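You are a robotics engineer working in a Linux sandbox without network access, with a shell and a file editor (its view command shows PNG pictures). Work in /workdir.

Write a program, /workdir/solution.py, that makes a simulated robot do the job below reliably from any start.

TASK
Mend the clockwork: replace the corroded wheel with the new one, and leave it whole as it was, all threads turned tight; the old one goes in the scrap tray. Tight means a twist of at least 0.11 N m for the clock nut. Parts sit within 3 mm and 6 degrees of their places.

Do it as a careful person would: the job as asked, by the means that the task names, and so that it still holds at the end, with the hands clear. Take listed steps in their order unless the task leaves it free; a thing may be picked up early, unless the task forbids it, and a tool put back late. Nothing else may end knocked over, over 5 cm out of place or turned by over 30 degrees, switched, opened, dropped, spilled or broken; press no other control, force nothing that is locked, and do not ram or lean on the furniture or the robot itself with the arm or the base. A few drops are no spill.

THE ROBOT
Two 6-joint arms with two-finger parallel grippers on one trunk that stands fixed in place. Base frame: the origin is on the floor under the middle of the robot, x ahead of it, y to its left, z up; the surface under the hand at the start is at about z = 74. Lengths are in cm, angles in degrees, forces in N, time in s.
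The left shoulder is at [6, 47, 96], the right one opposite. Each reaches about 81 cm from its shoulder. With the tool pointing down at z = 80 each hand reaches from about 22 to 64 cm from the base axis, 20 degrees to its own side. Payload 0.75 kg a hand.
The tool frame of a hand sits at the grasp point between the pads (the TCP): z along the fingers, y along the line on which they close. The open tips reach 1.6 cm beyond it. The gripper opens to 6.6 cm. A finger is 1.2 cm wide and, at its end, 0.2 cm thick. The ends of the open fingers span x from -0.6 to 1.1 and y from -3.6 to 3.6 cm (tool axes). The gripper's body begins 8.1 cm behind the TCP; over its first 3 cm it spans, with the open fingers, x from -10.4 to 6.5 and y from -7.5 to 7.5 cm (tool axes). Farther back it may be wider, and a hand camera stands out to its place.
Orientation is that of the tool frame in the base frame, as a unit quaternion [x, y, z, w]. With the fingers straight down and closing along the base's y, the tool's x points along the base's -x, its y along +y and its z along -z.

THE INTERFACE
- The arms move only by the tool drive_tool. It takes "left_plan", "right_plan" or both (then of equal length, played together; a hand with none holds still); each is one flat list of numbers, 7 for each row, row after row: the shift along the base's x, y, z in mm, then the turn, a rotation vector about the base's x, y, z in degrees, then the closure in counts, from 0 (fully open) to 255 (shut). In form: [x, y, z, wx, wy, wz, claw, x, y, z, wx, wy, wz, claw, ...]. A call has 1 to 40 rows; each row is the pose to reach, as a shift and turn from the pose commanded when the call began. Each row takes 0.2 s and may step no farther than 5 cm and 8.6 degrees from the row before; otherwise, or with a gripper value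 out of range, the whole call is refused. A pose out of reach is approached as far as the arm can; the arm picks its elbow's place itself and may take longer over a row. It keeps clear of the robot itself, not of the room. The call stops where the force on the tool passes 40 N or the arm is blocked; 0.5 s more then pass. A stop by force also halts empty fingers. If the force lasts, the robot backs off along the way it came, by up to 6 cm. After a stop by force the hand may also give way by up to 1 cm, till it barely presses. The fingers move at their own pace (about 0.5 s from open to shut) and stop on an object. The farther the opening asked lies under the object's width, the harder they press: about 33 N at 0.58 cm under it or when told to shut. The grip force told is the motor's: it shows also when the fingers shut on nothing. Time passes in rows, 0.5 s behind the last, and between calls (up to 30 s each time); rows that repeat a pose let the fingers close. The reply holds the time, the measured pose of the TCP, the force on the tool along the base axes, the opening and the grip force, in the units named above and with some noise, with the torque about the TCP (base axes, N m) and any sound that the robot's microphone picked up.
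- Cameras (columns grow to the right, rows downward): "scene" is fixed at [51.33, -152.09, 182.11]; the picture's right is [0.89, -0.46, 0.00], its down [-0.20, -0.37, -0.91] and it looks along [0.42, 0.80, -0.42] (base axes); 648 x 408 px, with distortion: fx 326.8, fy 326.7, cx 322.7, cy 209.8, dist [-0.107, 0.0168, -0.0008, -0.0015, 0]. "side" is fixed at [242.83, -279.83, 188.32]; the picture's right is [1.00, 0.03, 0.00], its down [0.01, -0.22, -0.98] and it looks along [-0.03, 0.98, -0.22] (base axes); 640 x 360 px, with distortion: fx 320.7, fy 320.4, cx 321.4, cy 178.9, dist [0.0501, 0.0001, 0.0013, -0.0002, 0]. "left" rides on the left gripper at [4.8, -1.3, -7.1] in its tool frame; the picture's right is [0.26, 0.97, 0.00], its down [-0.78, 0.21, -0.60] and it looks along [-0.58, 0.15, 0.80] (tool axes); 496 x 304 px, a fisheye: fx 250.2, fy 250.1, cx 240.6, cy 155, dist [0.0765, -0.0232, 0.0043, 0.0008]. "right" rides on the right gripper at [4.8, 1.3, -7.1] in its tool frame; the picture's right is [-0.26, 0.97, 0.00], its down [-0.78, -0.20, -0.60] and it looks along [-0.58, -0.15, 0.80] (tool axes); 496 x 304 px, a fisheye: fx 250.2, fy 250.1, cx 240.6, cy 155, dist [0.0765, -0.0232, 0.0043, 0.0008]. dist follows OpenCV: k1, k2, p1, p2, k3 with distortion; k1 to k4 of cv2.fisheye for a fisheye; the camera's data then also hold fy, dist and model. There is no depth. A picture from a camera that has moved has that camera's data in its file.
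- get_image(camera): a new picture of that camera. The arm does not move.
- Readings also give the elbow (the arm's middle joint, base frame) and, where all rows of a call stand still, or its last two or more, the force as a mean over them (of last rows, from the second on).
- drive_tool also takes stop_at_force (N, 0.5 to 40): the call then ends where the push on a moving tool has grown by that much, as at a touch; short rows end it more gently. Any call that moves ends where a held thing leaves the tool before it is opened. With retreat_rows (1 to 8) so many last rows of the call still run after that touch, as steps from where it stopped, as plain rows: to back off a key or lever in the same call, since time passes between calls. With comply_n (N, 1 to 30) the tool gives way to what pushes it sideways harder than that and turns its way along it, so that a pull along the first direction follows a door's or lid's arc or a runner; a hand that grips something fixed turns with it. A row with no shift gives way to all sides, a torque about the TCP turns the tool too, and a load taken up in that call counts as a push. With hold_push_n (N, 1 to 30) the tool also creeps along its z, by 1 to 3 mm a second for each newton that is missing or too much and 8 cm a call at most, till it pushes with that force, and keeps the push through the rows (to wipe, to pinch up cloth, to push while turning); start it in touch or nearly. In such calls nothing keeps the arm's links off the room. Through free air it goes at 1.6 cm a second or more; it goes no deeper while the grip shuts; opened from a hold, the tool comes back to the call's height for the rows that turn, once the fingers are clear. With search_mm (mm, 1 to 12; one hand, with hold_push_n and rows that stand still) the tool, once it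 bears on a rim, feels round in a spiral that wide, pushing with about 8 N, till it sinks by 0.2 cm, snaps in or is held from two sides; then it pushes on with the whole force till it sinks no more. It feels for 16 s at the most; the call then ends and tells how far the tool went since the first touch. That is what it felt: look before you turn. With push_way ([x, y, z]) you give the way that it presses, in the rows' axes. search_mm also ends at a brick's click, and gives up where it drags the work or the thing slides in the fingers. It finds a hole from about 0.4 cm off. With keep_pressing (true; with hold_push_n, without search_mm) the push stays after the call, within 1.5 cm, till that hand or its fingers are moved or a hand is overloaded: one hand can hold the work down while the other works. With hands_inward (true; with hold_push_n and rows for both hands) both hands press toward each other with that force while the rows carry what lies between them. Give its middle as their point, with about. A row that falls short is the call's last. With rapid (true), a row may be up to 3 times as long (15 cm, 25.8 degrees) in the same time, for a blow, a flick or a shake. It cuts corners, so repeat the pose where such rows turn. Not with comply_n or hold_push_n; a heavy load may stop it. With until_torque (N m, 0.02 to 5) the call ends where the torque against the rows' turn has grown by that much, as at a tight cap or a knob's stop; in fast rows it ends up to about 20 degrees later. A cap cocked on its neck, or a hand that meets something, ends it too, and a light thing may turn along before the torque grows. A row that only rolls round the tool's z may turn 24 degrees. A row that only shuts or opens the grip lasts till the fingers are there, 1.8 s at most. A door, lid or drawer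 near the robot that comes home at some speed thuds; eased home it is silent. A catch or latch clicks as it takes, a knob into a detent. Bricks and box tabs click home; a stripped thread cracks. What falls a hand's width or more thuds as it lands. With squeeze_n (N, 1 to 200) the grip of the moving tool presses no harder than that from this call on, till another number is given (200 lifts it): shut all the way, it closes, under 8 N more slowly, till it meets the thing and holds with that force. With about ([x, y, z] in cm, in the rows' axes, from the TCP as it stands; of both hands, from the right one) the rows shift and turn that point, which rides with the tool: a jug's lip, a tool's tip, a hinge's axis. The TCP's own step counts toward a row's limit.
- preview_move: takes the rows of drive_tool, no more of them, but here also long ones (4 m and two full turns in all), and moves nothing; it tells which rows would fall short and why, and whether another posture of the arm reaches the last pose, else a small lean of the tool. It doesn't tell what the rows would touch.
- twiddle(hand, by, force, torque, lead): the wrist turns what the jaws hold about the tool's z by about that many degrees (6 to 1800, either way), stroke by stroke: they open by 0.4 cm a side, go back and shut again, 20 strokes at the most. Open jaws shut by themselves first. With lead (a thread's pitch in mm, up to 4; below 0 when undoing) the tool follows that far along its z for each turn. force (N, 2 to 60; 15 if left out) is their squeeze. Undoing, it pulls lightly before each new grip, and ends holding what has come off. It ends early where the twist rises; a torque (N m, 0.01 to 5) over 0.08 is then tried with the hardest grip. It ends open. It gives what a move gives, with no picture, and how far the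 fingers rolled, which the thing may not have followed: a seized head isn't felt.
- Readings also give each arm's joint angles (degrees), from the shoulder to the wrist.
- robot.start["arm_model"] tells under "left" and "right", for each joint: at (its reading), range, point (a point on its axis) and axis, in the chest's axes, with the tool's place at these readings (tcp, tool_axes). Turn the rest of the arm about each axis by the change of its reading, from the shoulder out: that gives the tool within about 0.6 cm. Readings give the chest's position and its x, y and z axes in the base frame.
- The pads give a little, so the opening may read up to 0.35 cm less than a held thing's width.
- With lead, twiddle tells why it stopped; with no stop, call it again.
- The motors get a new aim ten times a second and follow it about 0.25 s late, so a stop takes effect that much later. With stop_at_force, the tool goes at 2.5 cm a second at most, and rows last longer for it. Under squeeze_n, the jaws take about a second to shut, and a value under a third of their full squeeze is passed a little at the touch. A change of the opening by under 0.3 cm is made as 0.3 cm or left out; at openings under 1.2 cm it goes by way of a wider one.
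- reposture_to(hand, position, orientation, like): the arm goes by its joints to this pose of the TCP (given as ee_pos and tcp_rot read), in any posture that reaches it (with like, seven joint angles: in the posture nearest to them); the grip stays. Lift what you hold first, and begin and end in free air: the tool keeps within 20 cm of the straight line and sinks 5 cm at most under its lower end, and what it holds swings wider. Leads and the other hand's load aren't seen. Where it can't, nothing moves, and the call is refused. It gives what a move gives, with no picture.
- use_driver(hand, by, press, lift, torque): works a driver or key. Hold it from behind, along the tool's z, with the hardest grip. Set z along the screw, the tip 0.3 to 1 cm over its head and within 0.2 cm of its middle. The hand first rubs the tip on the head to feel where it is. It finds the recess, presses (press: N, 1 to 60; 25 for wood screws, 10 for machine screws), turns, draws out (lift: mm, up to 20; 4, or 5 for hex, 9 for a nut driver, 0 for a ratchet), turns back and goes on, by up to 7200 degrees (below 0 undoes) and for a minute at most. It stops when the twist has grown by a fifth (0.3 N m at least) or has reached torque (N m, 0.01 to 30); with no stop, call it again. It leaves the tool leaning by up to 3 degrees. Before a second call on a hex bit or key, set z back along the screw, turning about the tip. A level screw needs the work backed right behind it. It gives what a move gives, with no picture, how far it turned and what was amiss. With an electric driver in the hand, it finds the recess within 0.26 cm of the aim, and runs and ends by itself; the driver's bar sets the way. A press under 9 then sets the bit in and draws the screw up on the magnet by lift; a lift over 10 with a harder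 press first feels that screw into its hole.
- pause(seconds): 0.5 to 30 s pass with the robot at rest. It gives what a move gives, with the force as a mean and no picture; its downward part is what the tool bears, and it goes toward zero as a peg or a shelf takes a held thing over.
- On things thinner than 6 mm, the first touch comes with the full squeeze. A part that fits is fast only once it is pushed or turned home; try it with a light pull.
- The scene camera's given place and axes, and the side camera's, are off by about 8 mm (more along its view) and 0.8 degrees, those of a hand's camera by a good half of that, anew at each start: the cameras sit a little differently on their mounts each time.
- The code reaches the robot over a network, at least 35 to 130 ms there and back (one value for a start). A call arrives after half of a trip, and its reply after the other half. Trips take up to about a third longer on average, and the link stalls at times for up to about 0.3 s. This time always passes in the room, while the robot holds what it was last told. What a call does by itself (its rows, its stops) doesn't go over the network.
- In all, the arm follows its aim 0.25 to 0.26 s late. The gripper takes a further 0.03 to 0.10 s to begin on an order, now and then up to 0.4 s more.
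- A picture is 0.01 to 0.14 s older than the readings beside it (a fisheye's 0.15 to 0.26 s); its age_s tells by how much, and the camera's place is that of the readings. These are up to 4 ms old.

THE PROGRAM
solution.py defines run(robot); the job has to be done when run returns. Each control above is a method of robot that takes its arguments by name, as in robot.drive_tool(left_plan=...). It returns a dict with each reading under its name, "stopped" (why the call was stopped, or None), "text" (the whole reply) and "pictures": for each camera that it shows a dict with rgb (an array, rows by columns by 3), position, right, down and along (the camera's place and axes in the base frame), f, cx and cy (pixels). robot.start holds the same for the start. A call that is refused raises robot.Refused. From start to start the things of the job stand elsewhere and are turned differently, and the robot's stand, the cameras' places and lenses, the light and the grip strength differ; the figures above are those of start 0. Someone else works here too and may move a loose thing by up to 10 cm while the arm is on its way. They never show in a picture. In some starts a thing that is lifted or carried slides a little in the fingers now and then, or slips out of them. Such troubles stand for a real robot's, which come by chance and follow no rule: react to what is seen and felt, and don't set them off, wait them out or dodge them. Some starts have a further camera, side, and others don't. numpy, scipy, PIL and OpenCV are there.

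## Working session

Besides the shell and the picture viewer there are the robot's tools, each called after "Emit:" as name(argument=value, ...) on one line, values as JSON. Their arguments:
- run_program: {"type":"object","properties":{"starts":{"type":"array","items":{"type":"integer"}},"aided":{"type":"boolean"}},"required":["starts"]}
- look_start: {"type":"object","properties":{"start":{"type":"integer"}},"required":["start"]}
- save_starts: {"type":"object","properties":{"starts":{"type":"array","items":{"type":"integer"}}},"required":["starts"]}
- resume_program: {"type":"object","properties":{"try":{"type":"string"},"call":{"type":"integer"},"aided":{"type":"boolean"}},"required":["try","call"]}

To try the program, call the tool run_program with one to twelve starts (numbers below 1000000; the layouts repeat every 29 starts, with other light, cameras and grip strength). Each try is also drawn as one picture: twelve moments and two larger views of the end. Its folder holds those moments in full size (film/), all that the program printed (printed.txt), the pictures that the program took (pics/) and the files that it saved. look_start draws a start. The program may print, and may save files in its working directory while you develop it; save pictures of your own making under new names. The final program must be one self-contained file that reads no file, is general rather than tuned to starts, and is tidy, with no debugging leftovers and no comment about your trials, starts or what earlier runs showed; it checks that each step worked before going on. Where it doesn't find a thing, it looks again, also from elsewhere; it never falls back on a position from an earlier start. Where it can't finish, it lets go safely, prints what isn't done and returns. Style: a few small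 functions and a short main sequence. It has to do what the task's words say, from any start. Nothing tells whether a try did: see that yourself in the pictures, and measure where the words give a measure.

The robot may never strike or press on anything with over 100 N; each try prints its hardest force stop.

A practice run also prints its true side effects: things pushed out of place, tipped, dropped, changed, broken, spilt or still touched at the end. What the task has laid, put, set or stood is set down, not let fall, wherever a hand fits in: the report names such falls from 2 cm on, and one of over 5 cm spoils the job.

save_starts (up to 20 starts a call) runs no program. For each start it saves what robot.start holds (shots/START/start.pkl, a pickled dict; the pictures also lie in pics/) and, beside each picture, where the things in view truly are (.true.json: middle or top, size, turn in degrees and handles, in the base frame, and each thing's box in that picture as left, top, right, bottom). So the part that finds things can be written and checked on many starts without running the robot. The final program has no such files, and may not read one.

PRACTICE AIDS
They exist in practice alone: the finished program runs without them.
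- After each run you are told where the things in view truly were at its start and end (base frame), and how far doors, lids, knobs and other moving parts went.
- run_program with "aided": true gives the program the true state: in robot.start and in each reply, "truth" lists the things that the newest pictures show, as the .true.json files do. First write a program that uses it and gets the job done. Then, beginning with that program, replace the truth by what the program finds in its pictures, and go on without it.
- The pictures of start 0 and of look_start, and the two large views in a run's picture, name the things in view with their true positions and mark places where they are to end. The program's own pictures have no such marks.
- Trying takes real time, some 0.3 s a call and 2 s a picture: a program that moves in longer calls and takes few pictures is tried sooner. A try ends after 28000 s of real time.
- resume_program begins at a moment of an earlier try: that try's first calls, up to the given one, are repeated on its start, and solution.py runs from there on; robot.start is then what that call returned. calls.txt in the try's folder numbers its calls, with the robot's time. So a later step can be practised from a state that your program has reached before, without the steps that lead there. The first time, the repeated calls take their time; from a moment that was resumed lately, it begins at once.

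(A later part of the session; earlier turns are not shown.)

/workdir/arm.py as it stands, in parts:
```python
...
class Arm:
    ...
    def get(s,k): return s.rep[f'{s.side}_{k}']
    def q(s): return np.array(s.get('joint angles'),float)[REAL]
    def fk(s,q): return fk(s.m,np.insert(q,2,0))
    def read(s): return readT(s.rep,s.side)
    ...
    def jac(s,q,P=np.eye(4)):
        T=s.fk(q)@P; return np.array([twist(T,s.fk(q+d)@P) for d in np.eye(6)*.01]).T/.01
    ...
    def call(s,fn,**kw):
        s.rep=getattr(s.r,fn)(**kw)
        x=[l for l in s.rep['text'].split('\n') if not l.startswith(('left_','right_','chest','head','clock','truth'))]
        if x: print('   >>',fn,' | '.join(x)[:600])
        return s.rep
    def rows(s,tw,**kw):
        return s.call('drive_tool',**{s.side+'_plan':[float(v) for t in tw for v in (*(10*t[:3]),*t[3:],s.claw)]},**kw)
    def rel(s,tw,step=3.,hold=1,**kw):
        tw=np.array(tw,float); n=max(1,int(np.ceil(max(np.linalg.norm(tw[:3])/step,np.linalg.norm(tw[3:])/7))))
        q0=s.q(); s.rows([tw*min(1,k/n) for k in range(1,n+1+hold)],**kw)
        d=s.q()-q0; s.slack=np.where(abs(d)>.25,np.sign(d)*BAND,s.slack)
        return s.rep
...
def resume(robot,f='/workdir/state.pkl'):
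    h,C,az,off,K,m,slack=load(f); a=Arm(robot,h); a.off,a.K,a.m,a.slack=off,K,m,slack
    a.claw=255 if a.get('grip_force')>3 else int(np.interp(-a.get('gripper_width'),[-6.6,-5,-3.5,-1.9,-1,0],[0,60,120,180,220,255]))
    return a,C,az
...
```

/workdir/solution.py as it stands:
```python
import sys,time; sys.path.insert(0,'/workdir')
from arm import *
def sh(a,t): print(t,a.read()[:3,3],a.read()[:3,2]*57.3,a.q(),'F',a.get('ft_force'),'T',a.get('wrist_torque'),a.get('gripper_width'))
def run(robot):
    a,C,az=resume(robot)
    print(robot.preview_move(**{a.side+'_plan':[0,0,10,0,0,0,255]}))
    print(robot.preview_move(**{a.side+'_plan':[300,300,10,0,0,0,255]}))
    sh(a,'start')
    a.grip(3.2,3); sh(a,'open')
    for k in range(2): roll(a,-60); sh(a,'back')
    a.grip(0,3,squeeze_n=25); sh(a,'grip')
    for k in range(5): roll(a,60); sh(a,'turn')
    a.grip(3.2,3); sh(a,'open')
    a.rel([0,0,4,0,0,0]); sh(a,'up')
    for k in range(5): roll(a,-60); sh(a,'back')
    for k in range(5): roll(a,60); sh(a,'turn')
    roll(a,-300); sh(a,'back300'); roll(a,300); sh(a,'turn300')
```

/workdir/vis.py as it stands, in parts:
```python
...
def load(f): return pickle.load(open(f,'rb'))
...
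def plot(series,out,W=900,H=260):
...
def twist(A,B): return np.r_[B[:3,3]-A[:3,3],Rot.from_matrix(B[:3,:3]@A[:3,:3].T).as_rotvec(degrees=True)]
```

Emit:
resume_program(try="008_start3", call=41, aided=true)

```text
start 3: the program ran to its end; ended at 79 s after 25 calls; force stops 0; side effects: none; picture: runs/011_start3/film.png
truly, at the start (base frame, cm): clock movement middle [43.0, -9.1, 80.8], turned -108.0 degrees; hour wheel middle [43.0, -9.1, 83.3], turned -108.0 degrees; new wheel middle [37.1, 14.3, 74.9], turned -37.0 degrees; dial ring middle [43.6, -9.3, 83.2], turned -108.0 degrees; minute hand middle [46.1, -10.1, 85.8], turned -108.0 degrees; hour hand middle [45.2, -9.8, 84.7], turned -108.0 degrees; clock nut middle [43.0, -9.1, 87.1], turned -108.0 degrees; corroded wheel middle [41.1, -5.4, 81.7], turned -108.0 degrees; scrap tray top [52.0, -36.0, 74.4], turned -90.0 degrees; scrap tray middle [52.0, -36.0, 75.2], turned -90.0 degrees
truly, at the end (base frame, cm): clock movement middle [43.0, -9.1, 80.8], turned -108.0 degrees; hour wheel middle [43.0, -9.1, 83.3], turned -108.0 degrees; new wheel middle [37.1, 14.3, 74.9], turned -37.0 degrees; dial ring middle [43.6, -9.3, 83.2], turned -108.0 degrees; minute hand middle [46.2, -9.8, 85.8], turned -102.0 degrees; hour hand middle [45.2, -9.8, 84.7], turned -108.0 degrees; clock nut middle [43.0, -9.1, 87.1], turned -162.0 degrees; corroded wheel middle [41.1, -5.4, 81.7], turned -108.0 degrees; scrap tray top [52.0, -36.0, 74.4], turned -90.0 degrees; scrap tray middle [52.0, -36.0, 75.2], turned -90.0 degrees; leaflet middle [71.3, -25.0, 87.3], turned -92.0 degrees
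 -4.7, 0.5] T [-0.04, 0.03, 0.07] 3.26
   >> drive_tool right joints allow a turn about the tool's z of: [170.0, -180.0]
back [43.17 -8.96 92.29] [ -3.84 -10.13 -56.27] [ 47.2  49.5  38.6  -4.1 102.1   5. ] F [-0.4, -0.5, 0.2] T [-0.03, 0.02, 0.02] 3.26
   >> drive_tool right joints allow a turn about the tool's z of: [110.0, -240.0]
back [43.05 -8.94 92.31] [ -3.75 -11.3  -56.05] [ 47.6  50.5  36.9  -5.  103.6  64.9] F [-5.9, -6.7, -1.3] T [0.09, -0.03, 0.04] 3.26
   >> drive_tool right joints allow a turn about the tool's z of: [50.0, -300.0]
back [43.08 -8.91 92.29] [ -3.46 -13.   -55.7 ] [ 48.   52.2  34.   -6.2 105.8 124.6] F [-5.2, -6.0, -0.9] T [0.07, 0.0, 0.04] 3.26
   >> drive_tool right joints allow a turn about the tool's z of: [110.0, -240.0]
turn [42.76 -8.64 92.27] [ -4.8  -12.48 -55.72] [ 48.   53.2  32.   -5.  107.4  65.5] F [-5.7, -6.9, -0.6] T [0.01, -0.06, -0.07] 3.26
   >> drive_tool right joints allow a turn about the tool's z of: [170.0, -180.0]
turn [42.79 -8.62 92.28] [ -5.98 -12.48 -55.6 ] [ 47.7  54.8  29.   -4.2 109.5   5.3] F [-3.1, -3.9, -1.5] T [-0.05, 0.01, -0.06] 3.26
   >> drive_tool right joints allow a turn about the tool's z of: [230.0, -120.0]
turn [42.84 -8.58 92.37] [ -7.36 -12.35 -55.47] [ 47.3  57.2  24.2  -3.2 112.7 -54.7] F [-4.7, -3.4, 0.0] T [-0.03, -0.02, -0.06] 3.26
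   >> drive_tool right joints allow a turn about the tool's z of: [290.0, -60.0]
turn [42.88 -8.56 92.28] [ -8.83 -12.23 -55.28] [  46.9   61.4   16.2   -2.2  117.5 -115. ] F [-3.8, -2.6, -0.1] T [0.02, -0.07, -0.07] 3.26
   >> drive_tool right joints allow a turn about the tool's z of: [40.0, 0.0]
turn [42.78 -8.66 92.23] [-10.   -11.85 -55.16] [  46.5   61.7   15.8   -1.   118.2 -174.8] F [-1.9, -0.6, 0.0] T [-0.01, -0.03, 0.0] 3.26
   >> drive_tool right hand out of reach, approached as far as the arm can: row 4 (row 4: the arm is stretched; short by 0.2 cm and 20.0 degrees) | right joints allow a turn about the tool's z of: [290.0, -60.0]
back300 [42.96 -8.91 92.28] [ -9.76 -12.55 -55.05] [  46.5   63.2   12.9   -1.9  119.9 -115.7] F [-0.3, -1.6, 0.8] T [0.07, 0.01, 0.06] 3.26
   >> drive_tool right hand out of reach, approached as far as the arm can: row 4 (row 4: joint 6 at its end (1 is at the shoulder); short by 0.1 cm and 20.0 degrees) | right joints allow a turn about the tool's z of: [350.0, 0.0]
turn300 [42.62 -8.82 91.35] [-11.17 -12.86 -54.71] [  46.5   63.4   14.4   -0.9  119.4 -174.6] F [1.2, 1.9, -1.2] T [-0.01, -0.04, -0.05] 3.26
```

```bash
cd /workdir; head -c 2500 runs/011*/printed.txt
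```

```text
{'stopped': None, 'text': 'every row is in reach', 'every row is in reach': '', 'truth': [{'name': 'clock movement', 'centre': [43.0, -9.1, 80.8], 'size': [22.0, 22.0, 13.6], 'yaw': -108.0, 'tilt': 0, 'foot_top_z': [74.0, 87.6]}, {'name': 'hour wheel', 'centre': [43.0, -9.1, 83.3], 'size': [6.4, 6.5, 3.6], 'yaw': -108.0, 'tilt': 0, 'foot_top_z': [81.5, 85.1]}, {'name': 'new wheel', 'centre': [37.1, 14.3, 74.9], 'size': [5.9, 6.1, 1.7], 'yaw': -37.0, 'tilt': 0, 'foot_top_z': [74.0, 75.7]}, {'name': 'dial ring', 'centre': [43.6, -9.3, 83.2], 'size': [16.0, 17.6, 0.9], 'yaw': -108.0, 'tilt': 0, 'foot_top_z': [82.8, 83.7]}, {'name': 'minute hand', 'centre': [46.1, -10.1, 85.8], 'size': [1.8, 8.4, 1.0], 'yaw': -108.0, 'tilt': 0, 'foot_top_z': [85.3, 86.3]}, {'name': 'hour hand', 'centre': [45.2, -9.8, 84.7], 'size': [2.1, 6.8, 1.0], 'yaw': -108.0, 'tilt': 0, 'foot_top_z': [84.2, 85.2]}, {'name': 'clock nut', 'centre': [43.0, -9.1, 87.1], 'size': [2.1, 2.2, 1.5], 'yaw': -108.0, 'tilt': 0, 'foot_top_z': [86.3, 87.8]}, {'name': 'corroded wheel', 'centre': [41.1, -5.4, 81.7], 'size': [5.9, 6.1, 1.7], 'yaw': -108.0, 'tilt': 0, 'foot_top_z': [80.8, 82.5]}, {'name': 'scrap tray', 'top': [52.0, -36.0, 74.4], 'size': [12.4, 10.4], 'yaw': -90.0}, {'name': 'scrap tray', 'centre': [52.0, -36.0, 75.2], 'size': [13.0, 11.0, 2.4], 'yaw': -90.0, 'tilt': 0, 'foot_top_z': [74.0, 76.4]}, {'name': 'leaflet', 'centre': [71.3, -25.0, 87.3], 'size': [42.0, 19.3, 26.5], 'yaw': -92.0, 'tilt': 0, 'foot_top_z': [74.0, 100.5]}], 'pictures': {}}
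{'stopped': None, 'text': 'right hand would fall short: row 1 (row 1: the arm is stretched; short by 37.0 cm and 0.0 degrees; no clear posture reaches the last pose from here)', 'right hand would fall short': 'row 1 (row 1: the arm is stretched; short by 37.0 cm and 0.0 degrees; no clear posture reaches the last pose from here)', 'truth': [{'name': 'clock movement', 'centre': [43.0, -9.1, 80.8], 'size': [22.0, 22.0, 13.6], 'yaw': -108.0, 'tilt': 0, 'foot_top_z': [74.0, 87.6]}, {'name': 'hour wheel', 'centre': [43.0, -9.1, 83.3], 'size': [6.4, 6.5, 3.6], 'yaw': -108.0, 'tilt': 0, 'foot_top_z': [81.5, 85.1]}, {'name': 'new wheel', 'centre': [37.1, 14.3, 74.9], 'size': [5.9, 6.1, 1.7], 'yaw': -37.0, 'tilt': 0, 'foot_top_z': [74.0, 75.7]}, {'name': 'dial ring', 'centre': [43.6, -9.3, 83.2], 'size': [16.0, 17.6, 0.9], 'yaw': -108.0, 'tilt': 0, 'foot_top_z': [82.8, 83.7]}, {'name': 'minute hand', 'centre': [46.1, -10.1, 85.8], 'size': [1.8, 8.4, 1.0], 'y
```

```bash
cd /workdir && tail -n +3 runs/011*/printed.txt | grep -v 'joints allow' | cut -c1-200
```

```text
start [43.24 -9.09 88.33] [  0.14  -2.93 -57.22] [46.3 41.9 59.8 -2.1 80.4 -0.1] F [-1.8, -3.9, -0.2] T [0.02, -0.09, -0.02] 2.07
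open [43.18 -9.09 88.35] [ -0.11  -2.92 -57.23] [46.3 41.9 59.8 -1.9 80.5 -0.1] F [-2.7, -4.0, -0.1] T [0.0, -0.06, -0.02] 3.18
back [43.07 -9.18 88.25] [  0.11  -4.16 -57.15] [46.7 42.4 59.2 -3.  81.5 59.9] F [-3.8, -5.9, -0.9] T [0.07, 0.0, 0.01] 3.18
back [43.13 -9.09 88.29] [  0.65  -5.47 -57.03] [ 47.2  43.   58.   -4.1  82.5 120.7] F [-1.0, -1.8, 0.0] T [-0.01, 0.07, 0.05] 3.18
grip [43.2  -9.11 88.26] [  0.81  -5.44 -57.04] [ 47.2  43.   58.   -4.4  82.5 120.8] F [-3.0, -4.2, -0.4] T [0.18, -0.02, 0.09] 2.11
turn [43.22 -9.11 88.28] [ -0.42  -5.48 -57.04] [46.8 43.8 56.5 -3.5 84.  60.8] F [-4.4, -6.8, 0.7] T [0.29, -0.2, -0.05] 2.15
turn [43.23 -9.13 88.29] [ -1.33  -5.31 -57.04] [46.5 44.2 55.8 -2.7 84.8  0.4] F [-2.4, -3.7, 0.5] T [-0.08, -0.2, -0.08] 2.07
turn [43.25 -9.11 88.36] [ -2.37  -5.66 -56.97] [ 46.3  45.2  53.8  -2.2  86.7 -59.9] F [-3.0, -3.7, 0.3] T [0.03, -0.33, -0.06] 2.15
turn [43.27 -9.11 88.38] [ -3.68  -5.54 -56.91] [  45.9   46.1   52.2   -1.3   88.3 -120. ] F [-3.4, -6.4, 0.1] T [0.35, -0.23, -0.06] 2.11
turn [43.26 -9.13 88.37] [ -4.43  -5.8  -56.83] [  45.8   46.7   51.1   -0.9   89.5 -175. ] F [-1.9, -2.9, 0.1] T [-0.16, -0.29, -0.07] 2.04
open [43.11 -9.05 88.35] [ -4.67  -5.78 -56.82] [  45.9   46.7   51.1   -0.7   89.6 -175.2] F [-3.1, -2.9, 0.6] T [0.01, -0.02, -0.01] 3.26
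up [43.09 -9.05 91.52] [ -5.3   -6.38 -56.7 ] [  45.9   46.9   44.8   -0.7   96.6 -175.2] F [-2.4, -1.9, -0.7] T [0.0, -0.07, -0.04] 3.26
back [43.15 -8.99 92.32] [ -4.33  -7.53 -56.64] [  46.4   47.3   42.5   -2.    98.6 -115.5] F [-3.0, -2.8, -1.0] T [0.01, 0.06, 0.05] 3.26
back [43.08 -8.98 92.29] [ -4.2   -8.79 -56.47] [ 46.8  48.3  40.9  -3.  100.3 -55.4] F [-4.5, -4.7, 0.5] T [-0.04, 0.03, 0.07] 3.26
back [43.17 -8.96 92.29] [ -3.84 -10.13 -56.27] [ 47.2  49.5  38.6  -4.1 102.1   5. ] F [-0.4, -0.5, 0.2] T [-0.03, 0.02, 0.02] 3.26
back [43.05 -8.94 92.31] [ -3.75 -11.3  -56.05] [ 47.6  50.5  36.9  -5.  103.6  64.9] F [-5.9, -6.7, -1.3] T [0.09, -0.03, 0.04] 3.26
back [43.08 -8.91 92.29] [ -3.46 -13.   -55.7 ] [ 48.   52.2  34.   -6.2 105.8 124.6] F [-5.2, -6.0, -0.9] T [0.07, 0.0, 0.04] 3.26
turn [42.76 -8.64 92.27] [ -4.8  -12.48 -55.72] [ 48.   53.2  32.   -5.  107.4  65.5] F [-5.7, -6.9, -0.6] T [0.01, -0.06, -0.07] 3.26
turn [42.79 -8.62 92.28] [ -5.98 -12.48 -55.6 ] [ 47.7  54.8  29.   -4.2 109.5   5.3] F [-3.1, -3.9, -1.5] T [-0.05, 0.01, -0.06] 3.26
turn [42.84 -8.58 92.37] [ -7.36 -12.35 -55.47] [ 47.3  57.2  24.2  -3.2 112.7 -54.7] F [-4.7, -3.4, 0.0] T [-0.03, -0.02, -0.06] 3.26
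turn [42.88 -8.56 92.28] [ -8.83 -12.23 -55.28] [  46.9   61.4   16.2   -2.2  117.5 -115. ] F [-3.8, -2.6, -0.1] T [0.02, -0.07, -0.07] 3.26
turn [42.78 -8.66 92.23] [-10.   -11.85 -55.16] [  46.5   61.7   15.8   -1.   118.2 -174.8] F [-1.9, -0.6, 0.0] T [-0.01, -0.03, 0.0] 3.26
back300 [42.96 -8.91 92.28] [ -9.76 -12.55 -55.05] [  46.5   63.2   12.9   -1.9  119.9 -115.7] F [-0.3, -1.6, 0.8] T [0.07, 0.01, 0.06] 3.26
turn300 [42.62 -8.82 91.35] [-11.17 -12.86 -54.71] [  46.5   63.4   14.4   -0.9  119.4 -174.6] F [1.2, 1.9, -1.2] T [-0.01, -0.04, -0.05] 3.26
```

```bash
cd /workdir && cat an1.py; cat runs/005_start3/solution.py; python3 an1.py
```

```text
from vis import *
import ba1, ba3
from ba2 import mount
import sys
P=dict(ro=7.72,ri=5.084,half=9.606,zp=6.444,sx=8.306,zs=6.611,rs=.375,znut=13.665,rh=.229,er=.735,ez=9.5,erad=8.6)
FP,FX=load('ba3.pkl')
mask=np.zeros((304,496),np.uint8)
cv2.fillPoly(mask,[np.array([(0,190),(152,110),(175,142),(148,304),(0,304)]),np.array([(300,70),(496,100),(496,304),(382,304),(300,106)])],1); mask=mask>0
for st,c,yaw in ((3,(43,-9.1),-108),(16,(43.6,-2.8),-71)):
    run=f'runs/005_start{st}'
    log=load(run+'/log.pkl'); p0=np.array(log[0][1]['right_ee_pos'])
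    print('start',st)
    if st==3:
      for cmd,r in log[::2]: print(cmd.round(1),(r['right_ee_pos']-p0).round(2),r['right_joint angles'],r['right_ft_force'])
    K=mount('right')@dT(FX[2+2*st]); C=T_of(Rot.from_euler('z',yaw,degrees=True),[*c,74.05]); M=ba1.model(P); T=None; out=[]
    for n in range(37):
        d=load(f'{run}/snap_{n:03d}.pkl'); Tr=T_of(Rot.from_quat(d['read']['right_tcp_rot']),d['read']['right_ee_pos'])
        T=coarse(d['pic'],inv(Tr@K)@C,M[:200:3],1.6,.2)
        T,ok,res=fit(d['pic'],T,M[ba1.vis(T,M)],mask=mask)
        E=C@inv(K@T); out.append((d['tag'],(Tr[:3,3]-p0).round(2),(E[:3,3]-Tr[:3,3]).round(2),Rot.from_matrix(E[:3,:3]@Tr[:3,:3].T).as_rotvec(degrees=True).round(2),np.median(abs(res)).round(2)))
    for o in out[::2 if st==3 else 1]: print(*o)
import sys; sys.path.insert(0,'/workdir')
from lib0 import *
def run(robot):
    b=Bot(robot)
    T=truth(robot.start)
    c=np.array(T['clock movement']['centre'])
    b.rel('left',[-5,25,3])
    b.goto('right',[c[0],c[1],93],DOWN,it=1,hold=2)
    cmd=np.zeros(3); log=[]
    def step(d,snap=False,**kw):
        nonlocal cmd
        rep=b.rel('right',d,**kw); cmd=cmd+d
        log.append((cmd.copy(),{k:v for k,v in rep.items() if k not in('pictures','text')}))
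        if snap: b.snap('right',str(cmd.round(2)))
    step(np.zeros(3),True)
    for ax in range(3):
        e=np.eye(3)[ax]*.1
        for sg,n in ((1,8),(-1,16),(1,8)):
            for i in range(n): step(e*sg,i%4==3,hold=1)
    pickle.dump(log,open('log.pkl','wb'))
    # dither test
    rng=np.random.default_rng(0)
    for amp in (0,4,8):
      for k in range(4):
        d=rng.normal(size=3); d*=1.5/np.linalg.norm(d)
        b.rel('right',d)
        rows=[]
        for i in range(8 if amp else 1):
            a=amp*(1-i/8)*(-1)**i*np.array([.3,1,1.]); rows+=[list(-d*10+a)+[0,0,0,0]]
        rows+=[list(-d*10)+[0,0,0,0]]*2
        rep=b.keep(robot.drive_tool(right_plan=[float(x) for r in rows for x in r]))
        print(amp,rep['right_ee_pos'],rep['right_tcp_rot'],rep['right_ft_force'])
        b.snap('right',f'dither {amp}')
start 3
[0. 0. 0.] [0. 0. 0.] [45.5, 37.6, 0.0, 59.2, -0.1, 83.7, 45.5] [-3.6, -3.8, -0.2]
[0.2 0.  0. ] [0.1  0.11 0.01] [45.5, 37.9, 0.0, 58.6, -0.1, 84.0, 45.5] [-4.4, -5.1, 0.1]
[0.4 0.  0. ] [0.15 0.18 0.02] [45.5, 38.1, 0.0, 58.3, -0.1, 84.2, 45.5] [-4.4, -4.3, -0.7]
[0.6 0.  0. ] [0.25 0.27 0.03] [45.5, 38.5, 0.0, 57.6, -0.1, 84.5, 45.5] [-5.1, -4.3, -0.3]
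[0.8 0.  0. ] [0.42 0.28 0.03] [45.4, 38.9, 0.0, 56.9, -0.1, 84.8, 45.5] [-5.1, -3.8, -0.4]
[0.6 0.  0. ] [0.42 0.28 0.03] [45.4, 38.9, 0.0, 56.9, -0.1, 84.8, 45.5] [-2.8, -1.7, -0.6]
[0.4 0.  0. ] [ 0.41  0.25 -0.15] [45.4, 38.9, 0.0, 57.3, -0.1, 84.5, 45.5] [2.9, 1.4, 0.6]
[0.2 0.  0. ] [ 0.32  0.14 -0.5 ] [45.4, 38.9, 0.0, 58.0, -0.1, 84.1, 45.5] [2.6, 3.2, 0.3]
[0. 0. 0.] [ 0.18  0.05 -0.83] [45.4, 38.8, 0.0, 58.6, -0.1, 83.8, 45.5] [4.3, 3.9, 0.0]
[-0.2  0.   0. ] [-0.08  0.1  -1.04] [45.7, 38.8, 0.0, 59.1, -0.1, 83.6, 45.7] [5.4, 5.4, -0.5]
[-0.4  0.   0. ] [-0.24  0.02 -1.01] [45.7, 38.4, 0.0, 59.8, -0.1, 83.3, 45.8] [6.5, 5.0, -0.4]
[-0.6  0.   0. ] [-0.49  0.03 -0.97] [45.9, 38.0, 0.0, 60.5, -0.1, 83.1, 45.9] [5.9, 5.7, -0.3]
[-0.8  0.   0. ] [-0.69  0.09 -0.94] [46.1, 37.7, 0.0, 60.8, -0.1, 83.0, 46.2] [5.1, 5.1, -0.2]
[-0.6  0.   0. ] [-0.68  0.11 -0.94] [46.1, 37.7, 0.0, 60.8, -0.1, 82.9, 46.2] [0.6, 1.7, -1.7]
[-0.4  0.   0. ] [-0.65  0.11 -0.85] [46.1, 37.7, 0.0, 60.7, -0.1, 83.1, 46.2] [-1.7, -0.7, -2.7]
[-0.2  0.   0. ] [-0.53  0.24 -0.51] [46.1, 37.7, 0.0, 60.0, -0.1, 83.4, 46.2] [-2.2, -2.2, -1.4]
[-0.  0.  0.] [-0.42  0.29 -0.37] [46.1, 37.7, 0.0, 59.7, -0.1, 83.4, 46.1] [-2.7, -2.7, -0.6]
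[-0.   0.2  0. ] [-0.23  0.47  0.03] [46.1, 37.8, 0.0, 58.9, -0.1, 83.7, 46.1] [-4.5, -4.4, -0.7]
[-0.   0.4  0. ] [-0.19  0.53  0.12] [46.1, 38.0, 0.0, 58.4, -0.1, 84.0, 46.1] [-4.2, -4.0, 0.0]
[-0.   0.6  0. ] [-0.12  0.62  0.06] [46.1, 38.3, 0.0, 58.0, -0.1, 84.1, 46.1] [-3.4, -4.3, -0.6]
[-0.   0.8  0. ] [-0.04  0.79  0.06] [46.1, 38.8, 0.0, 57.0, -0.1, 84.6, 46.1] [-4.3, -5.1, -0.1]
[-0.   0.6  0. ] [-0.02  0.81  0.06] [46.2, 38.8, 0.0, 57.0, -0.1, 84.5, 46.1] [0.8, 1.1, 0.7]
[-0.   0.4  0. ] [-0.09  0.74 -0.28] [46.2, 38.8, 0.0, 57.6, -0.1, 84.0, 46.1] [2.5, 2.1, 0.8]
[-0.   0.2  0. ] [-0.19  0.62 -0.54] [46.2, 38.8, 0.0, 58.2, -0.1, 83.8, 46.1] [3.0, 4.2, 1.0]
[-0.  0.  0.] [-0.36  0.45 -1.02] [46.2, 38.8, 0.0, 59.1, -0.1, 83.4, 46.1] [4.0, 5.2, 0.1]
[-0.  -0.2  0. ] [-0.3   0.27 -0.99] [46.0, 38.6, 0.0, 59.5, -0.1, 83.3, 46.0] [5.3, 5.9, -0.9]
[-0.  -0.4  0. ] [-0.33  0.09 -1.02] [45.9, 38.2, 0.0, 60.2, -0.1, 83.0, 45.9] [4.4, 5.7, 0.2]
[-0.  -0.6  0. ] [-0.29 -0.19 -0.97] [45.6, 37.8, 0.0, 60.8, -0.1, 82.7, 45.7] [4.6, 5.5, -0.7]
[-0.  -0.8  0. ] [-0.3  -0.28 -1.03] [45.6, 37.6, 0.0, 61.3, -0.1, 82.4, 45.6] [4.8, 6.8, -0.3]
[-0.  -0.6  0. ] [-0.3  -0.28 -1.03] [45.5, 37.6, 0.0, 61.3, -0.1, 82.4, 45.6] [2.1, 3.5, -0.9]
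[-0.  -0.4  0. ] [-0.3  -0.28 -0.93] [45.5, 37.6, 0.0, 61.1, -0.1, 82.7, 45.6] [-1.8, -1.3, -0.8]
[-0.  -0.2  0. ] [-0.17 -0.14 -0.52] [45.5, 37.6, 0.0, 60.3, -0.1, 83.1, 45.6] [-2.6, -2.8, -1.5]
[-0. -0.  0.] [-0.01  0.01 -0.13] [45.5, 37.6, 0.0, 59.5, -0.1, 83.4, 45.6] [-4.0, -3.2, -0.6]
[-0.  -0.   0.2] [-0.04 -0.01 -0.13] [45.5, 37.6, 0.0, 59.5, -0.1, 83.5, 45.6] [-2.9, -3.0, -0.2]
[-0.  -0.   0.4] [0.   0.01 0.1 ] [45.5, 37.6, 0.0, 59.1, -0.1, 83.9, 45.6] [-0.9, -2.1, -0.7]
[-0.  -0.   0.6] [-0.04  0.    0.29] [45.5, 37.6, 0.0, 58.6, -0.1, 84.5, 45.6] [-3.4, -3.5, -1.8]
[-0.  -0.   0.8] [0.01 0.02 0.48] [45.5, 37.6, 0.0, 58.3, -0.1, 84.7, 45.6] [-1.3, -2.0, -2.1]
[-0.  -0.   0.6] [0.06 0.07 0.48] [45.5, 37.6, 0.0, 58.3, -0.1, 84.5, 45.6] [0.8, 0.2, 0.2]
[-0.  -0.   0.4] [0.04 0.1  0.48] [45.5, 37.6, 0.0, 58.3, -0.1, 84.5, 45.6] [-1.3, -1.7, 0.0]
[-0.  -0.   0.2] [0.15 0.2  0.4 ] [45.5, 37.6, 0.0, 58.5, -0.1, 84.0, 45.6] [0.5, -0.2, -0.1]
[-0. -0.  0.] [0.12 0.14 0.14] [45.5, 37.6, 0.0, 59.0, -0.1, 83.5, 45.6] [1.0, 1.9, 1.3]
[-0.  -0.  -0.2] [0.15 0.18 0.13] [45.5, 37.6, 0.0, 59.0, -0.1, 83.3, 45.6] [0.8, 1.4, 1.5]
[-0.  -0.  -0.4] [ 0.13  0.17 -0.08] [45.5, 37.6, 0.0, 59.4, -0.1, 83.0, 45.6] [1.0, 0.3, 0.8]
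[-0.  -0.  -0.6] [ 0.13  0.19 -0.26] [45.5, 37.6, 0.0, 59.8, -0.1, 82.5, 45.6] [0.5, -0.5, 1.9]
[-0.  -0.  -0.8] [ 0.12  0.15 -0.41] [45.5, 37.6, 0.0, 60.1, -0.1, 82.2, 45.6] [0.8, 1.1, 1.5]
[-0.  -0.  -0.6] [ 0.11  0.15 -0.41] [45.5, 37.6, 0.0, 60.1, -0.1, 82.2, 45.6] [-0.6, -0.3, 0.0]
[-0.  -0.  -0.4] [ 0.04  0.05 -0.41] [45.5, 37.6, 0.0, 60.0, -0.1, 82.6, 45.6] [-2.0, -2.7, 0.8]
[-0.  -0.  -0.2] [-0.05 -0.02 -0.41] [45.5, 37.6, 0.0, 60.0, -0.1, 83.0, 45.6] [-3.6, -4.1, -1.1]
[-0. -0. -0.] [-0.04 -0.02 -0.25] [45.5, 37.6, 0.0, 59.7, -0.1, 83.2, 45.6] [-0.5, -0.2, -0.8]
[0. 0. 0.] [0. 0. 0.] [-0.27  0.09 -0.05] [ 2.1   0.98 -1.21] 0.15
[0.8 0.  0. ] [0.42 0.28 0.03] [-0.27  0.08 -0.08] [ 2.09  0.91 -1.15] 0.14
[0. 0. 0.] [ 0.18  0.05 -0.83] [-0.25  0.1  -0.  ] [ 2.17  0.98 -1.18] 0.13
[-0.8  0.   0. ] [-0.69  0.09 -0.94] [-0.23  0.07 -0.06] [ 2.22  1.05 -1.16] 0.14
[-0.  0.  0.] [-0.42  0.29 -0.37] [-0.24  0.09 -0.05] [ 2.1   1.   -1.29] 0.16
[-0.   0.8  0. ] [-0.04  0.79  0.06] [-0.27  0.06 -0.07] [ 2.28  0.88 -1.25] 0.15
[-0.  0.  0.] [-0.36  0.45 -1.02] [-0.25  0.08 -0.06] [ 2.14  0.97 -1.23] 0.19
[-0.  -0.8  0. ] [-0.3  -0.28 -1.03] [-0.26  0.09 -0.05] [ 2.17  0.91 -1.13] 0.18
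[-0. -0.  0.] [-0.01  0.01 -0.13] [-0.27  0.07 -0.06] [ 2.17  0.88 -1.12] 0.16
[-0.  -0.   0.8] [0.01 0.02 0.48] [-0.27  0.1  -0.09] [ 2.    0.97 -1.13] 0.16
[-0. -0.  0.] [0.12 0.14 0.14] [-0.28  0.09 -0.07] [ 2.08  0.96 -1.16] 0.16
[-0.  -0.  -0.8] [ 0.12  0.15 -0.41] [-0.26  0.09 -0.06] [ 2.07  0.92 -1.18] 0.17
[-0. -0. -0.] [-0.04 -0.02 -0.25] [-0.26  0.1  -0.07] [ 2.12  0.85 -1.12] 0.14
dither 0 [-0.17 -0.07  0.02] [-0.25  0.08 -0.07] [ 1.98  0.94 -1.29] 0.14
dither 0 [-0.47  0.36  0.05] [-0.23  0.05 -0.08] [ 2.04  1.04 -1.3 ] 0.16
dither 4 [-0.34  0.37  0.07] [-0.25  0.09 -0.05] [ 2.21  0.95 -1.2 ] 0.16
dither 4 [-0.06  0.11 -1.05] [-0.27  0.09 -0.04] [ 2.17  0.99 -1.19] 0.16
dither 8 [-0.3   0.38 -0.24] [-0.27  0.05 -0.06] [ 2.19  0.86 -1.12] 0.14
dither 8 [-0.07 -0.04 -1.02] [-0.29  0.09 -0.05] [ 2.1   0.95 -1.15] 0.15
start 16
[0. 0. 0.] [0. 0. 0.] [ 0.2  -0.59 -0.26] [1.67 3.34 1.26] 0.18
[0.4 0.  0. ] [0.21 0.22 0.04] [ 0.18 -0.65 -0.26] [1.45 3.42 1.51] 0.16
[0.8 0.  0. ] [0.27 0.29 0.05] [ 0.15 -0.69 -0.28] [1.42 3.34 1.65] 0.2
[0.4 0.  0. ] [ 0.22  0.27 -0.47] [ 0.18 -0.71 -0.27] [1.56 3.41 1.58] 0.17
[0. 0. 0.] [ 0.06  0.07 -1.19] [ 0.2  -0.59 -0.21] [1.57 3.36 1.24] 0.19
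[-0.4  0.   0. ] [-0.29  0.   -1.18] [ 0.18 -0.57 -0.24] [1.6  3.52 0.98] 0.17
[-0.8  0.   0. ] [-0.63  0.04 -1.2 ] [ 0.18 -0.53 -0.22] [1.54 3.57 0.97] 0.16
[-0.4  0.   0. ] [-0.59  0.13 -0.21] [ 0.22 -0.57 -0.25] [1.48 3.63 1.14] 0.17
[-0.  0.  0.] [-0.41  0.33  0.13] [ 0.2  -0.59 -0.26] [1.62 3.39 1.32] 0.17
[-0.   0.4  0. ] [-0.25  0.52  0.1 ] [ 0.19 -0.63 -0.27] [1.53 3.39 1.47] 0.16
[-0.   0.8  0. ] [-0.11  0.66  0.1 ] [ 0.16 -0.69 -0.28] [1.51 3.34 1.64] 0.18
[-0.   0.4  0. ] [-0.26  0.48 -1.31] [ 0.2  -0.61 -0.22] [1.65 3.52 1.25] 0.17
[-0.  0.  0.] [-0.48  0.22 -1.22] [ 0.2  -0.56 -0.2 ] [1.62 3.52 1.04] 0.17
[-0.  -0.4  0. ] [-0.61 -0.07 -1.17] [ 0.21 -0.54 -0.25] [1.63 3.5  0.8 ] 0.2
[-0.  -0.8  0. ] [-0.59 -0.47 -1.19] [ 0.2  -0.53 -0.22] [1.56 3.57 0.76] 0.2
[-0.  -0.4  0. ] [-0.48 -0.36 -0.2 ] [ 0.18 -0.52 -0.27] [1.51 3.4  0.9 ] 0.15
[-0. -0.  0.] [-0.3  -0.17 -0.01] [ 0.19 -0.56 -0.24] [1.54 3.45 1.  ] 0.18
[-0.  -0.   0.4] [-0.22 -0.06  0.36] [ 0.2  -0.56 -0.27] [1.5  3.4  1.11] 0.17
[-0.  -0.   0.8] [-0.26 -0.1   0.85] [ 0.21 -0.56 -0.4 ] [1.56 3.34 1.19] 0.15
[-0.  -0.   0.4] [-0.09  0.07  0.55] [ 0.16 -0.59 -0.27] [1.51 3.39 1.18] 0.16
[-0. -0.  0.] [-0.22 -0.04 -0.54] [ 0.25 -0.53 -0.23] [1.7  3.47 0.99] 0.17
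[-0.  -0.  -0.4] [-0.14  0.03 -1.03] [ 0.18 -0.57 -0.25] [1.5  3.49 0.97] 0.19
[-0.  -0.  -0.8] [-0.22 -0.06 -1.87] [ 0.17 -0.57 -0.23] [1.57 3.54 0.84] 0.2
[-0.  -0.  -0.4] [-0.32 -0.19 -1.68] [ 0.18 -0.55 -0.23] [1.65 3.5  0.84] 0.21
[-0. -0. -0.] [-0.29 -0.16 -0.84] [ 0.18 -0.55 -0.23] [1.56 3.52 0.96] 0.21
dither 0 [-0.2  -0.05 -1.24] [ 0.21 -0.57 -0.21] [1.7  3.55 0.98] 0.19
dither 0 [-0.15 -0.28  0.  ] [ 0.18 -0.56 -0.24] [1.53 3.36 1.06] 0.19
dither 0 [-0.44 -0.55 -1.05] [ 0.17 -0.52 -0.26] [1.52 3.48 0.78] 0.2
dither 0 [-1.07 -0.23  0.16] [ 0.18 -0.53 -0.25] [1.63 3.46 0.86] 0.17
dither 4 [-0.99 -0.14 -0.04] [ 0.2  -0.53 -0.23] [1.6  3.5  0.77] 0.19
dither 4 [-0.98 -0.13 -0.12] [ 0.19 -0.54 -0.24] [1.57 3.54 0.81] 0.16
dither 4 [-1.06 -0.19 -0.86] [ 0.21 -0.54 -0.24] [1.6  3.63 0.76] 0.2
dither 4 [-0.64 -0.5  -0.84] [ 0.18 -0.55 -0.23] [1.56 3.48 0.79] 0.19
dither 8 [-0.53 -0.5  -0.69] [ 0.2  -0.54 -0.23] [1.61 3.46 0.88] 0.21
dither 8 [-0.94 -0.15 -0.72] [ 0.19 -0.55 -0.23] [1.54 3.61 0.82] 0.21
dither 8 [-1.   -0.17 -0.73] [ 0.2  -0.55 -0.24] [1.57 3.56 0.85] 0.19
dither 8 [-0.74 -0.64 -0.8 ] [ 0.18 -0.54 -0.23] [1.6  3.63 0.76] 0.19
```

View /workdir/v/m1.png

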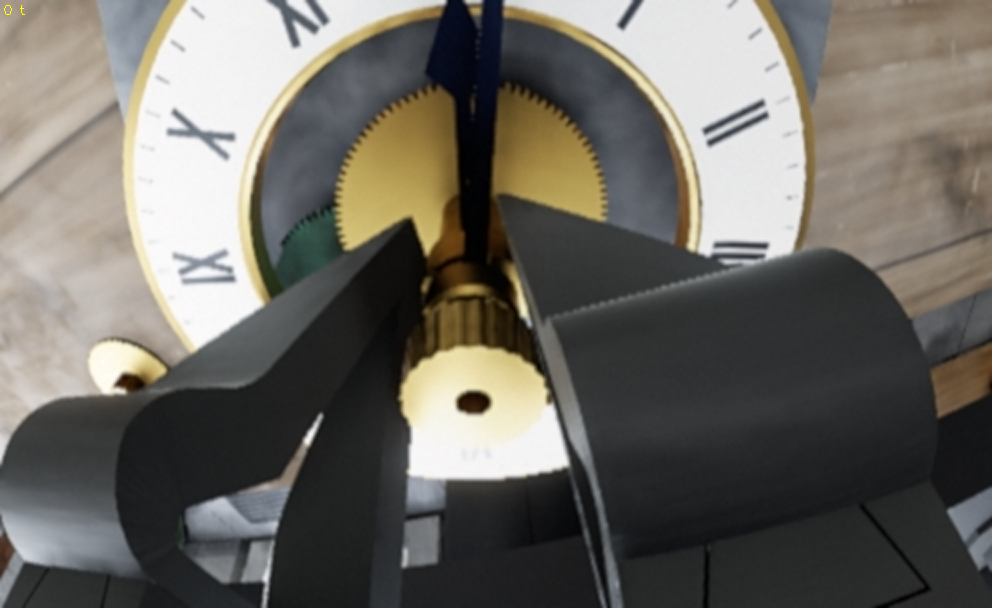

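```bash
cd /workdir && sed -i "s/'clock','truth'))\]/'clock','truth')) and 'joints allow' not in l]/" arm.py && cat > solution.py <<'E'
import sys,time; sys.path.insert(0,'/workdir')
from arm import *
def run(robot):
    a,C,az=resume(robot); log=[]
    a.rel([0,0,4,0,0,0]); qc=a.q().copy()
    for j,st in ((4,.07),(3,.07),(0,.06),(2,.12)):
        for sg,n in ((1,18),(-1,22),(1,14)):
            for i in range(n):
                d=np.eye(6)[j]*st*sg; a.rows([twist(a.fk(qc),a.fk(qc+d))]); qc=qc+d
                log.append((j,qc.copy(),a.q(),a.read(),a.get('ft_force'),a.get('wrist_torque'),a.jac(qc)))
    pickle.dump(log,open('log.pkl','wb'))
E
```

```text
(no output)
```

Emit:
resume_program(try="008_start3", call=40)

```text
start 3: the program ran to its end; ended at 217 s after 217 calls; force stops 0; side effects: none; picture: runs/012_start3/film.png
truly, at the start (base frame, cm): clock movement middle [43.0, -9.1, 80.8], turned -108.0 degrees; hour wheel middle [43.0, -9.1, 83.3], turned -108.0 degrees; new wheel middle [37.1, 14.3, 74.9], turned -37.0 degrees; dial ring middle [43.6, -9.3, 83.2], turned -108.0 degrees; minute hand middle [46.1, -10.1, 85.8], turned -108.0 degrees; hour hand middle [45.2, -9.8, 84.7], turned -108.0 degrees; clock nut middle [43.0, -9.1, 87.1], turned -108.0 degrees; corroded wheel middle [41.1, -5.4, 81.7], turned -108.0 degrees; scrap tray top [52.0, -36.0, 74.4], turned -90.0 degrees; scrap tray middle [52.0, -36.0, 75.2], turned -90.0 degrees
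truly, at the end (base frame, cm): clock movement middle [43.0, -9.1, 80.8], turned -108.0 degrees; hour wheel middle [43.0, -9.1, 83.3], turned -108.0 degrees; new wheel middle [37.1, 14.3, 74.9], turned -37.0 degrees; dial ring middle [43.6, -9.3, 83.2], turned -108.0 degrees; minute hand middle [46.1, -10.1, 85.8], turned -108.0 degrees; hour hand middle [45.2, -9.8, 84.7], turned -108.0 degrees; clock nut middle [43.0, -9.1, 87.1], turned -108.0 degrees; corroded wheel middle [41.1, -5.4, 81.7], turned -108.0 degrees; scrap tray top [52.0, -36.0, 74.4], turned -90.0 degrees; scrap tray middle [52.0, -36.0, 75.2], turned -90.0 degrees; leaflet middle [71.3, -25.0, 87.3], turned -92.0 degrees
```

```bash
cd /workdir; cat > an2.py <<'E'
from vis import *
import sys
log=load(sys.argv[1]+'/log.pkl'); S=[]
for j in (4,3,0,2):
    L=[l for l in log if l[0]==j]; c=np.array([l[1][j] for l in L]); q=np.array([l[2][j] for l in L]); J=L[0][6][:3,j]
    p=np.array([(l[3][:3,3]-L[0][3][:3,3])@J/(J@J) for l in L])
    tau=np.array([(np.r_[l[4],l[5]]@(l[6][:,j]*[.573,.573,.573,1,1,1])) for l in L])
    S.append((f'j{j} cmd,q,pos',range(len(L)),[c-c[0],q-q[0],p])); S.append((f'j{j} tau',range(len(L)),[tau]))
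plot(S,'v/m1.png')
E
python3 an2.py runs/012_start3
```

```text
(no output)
```

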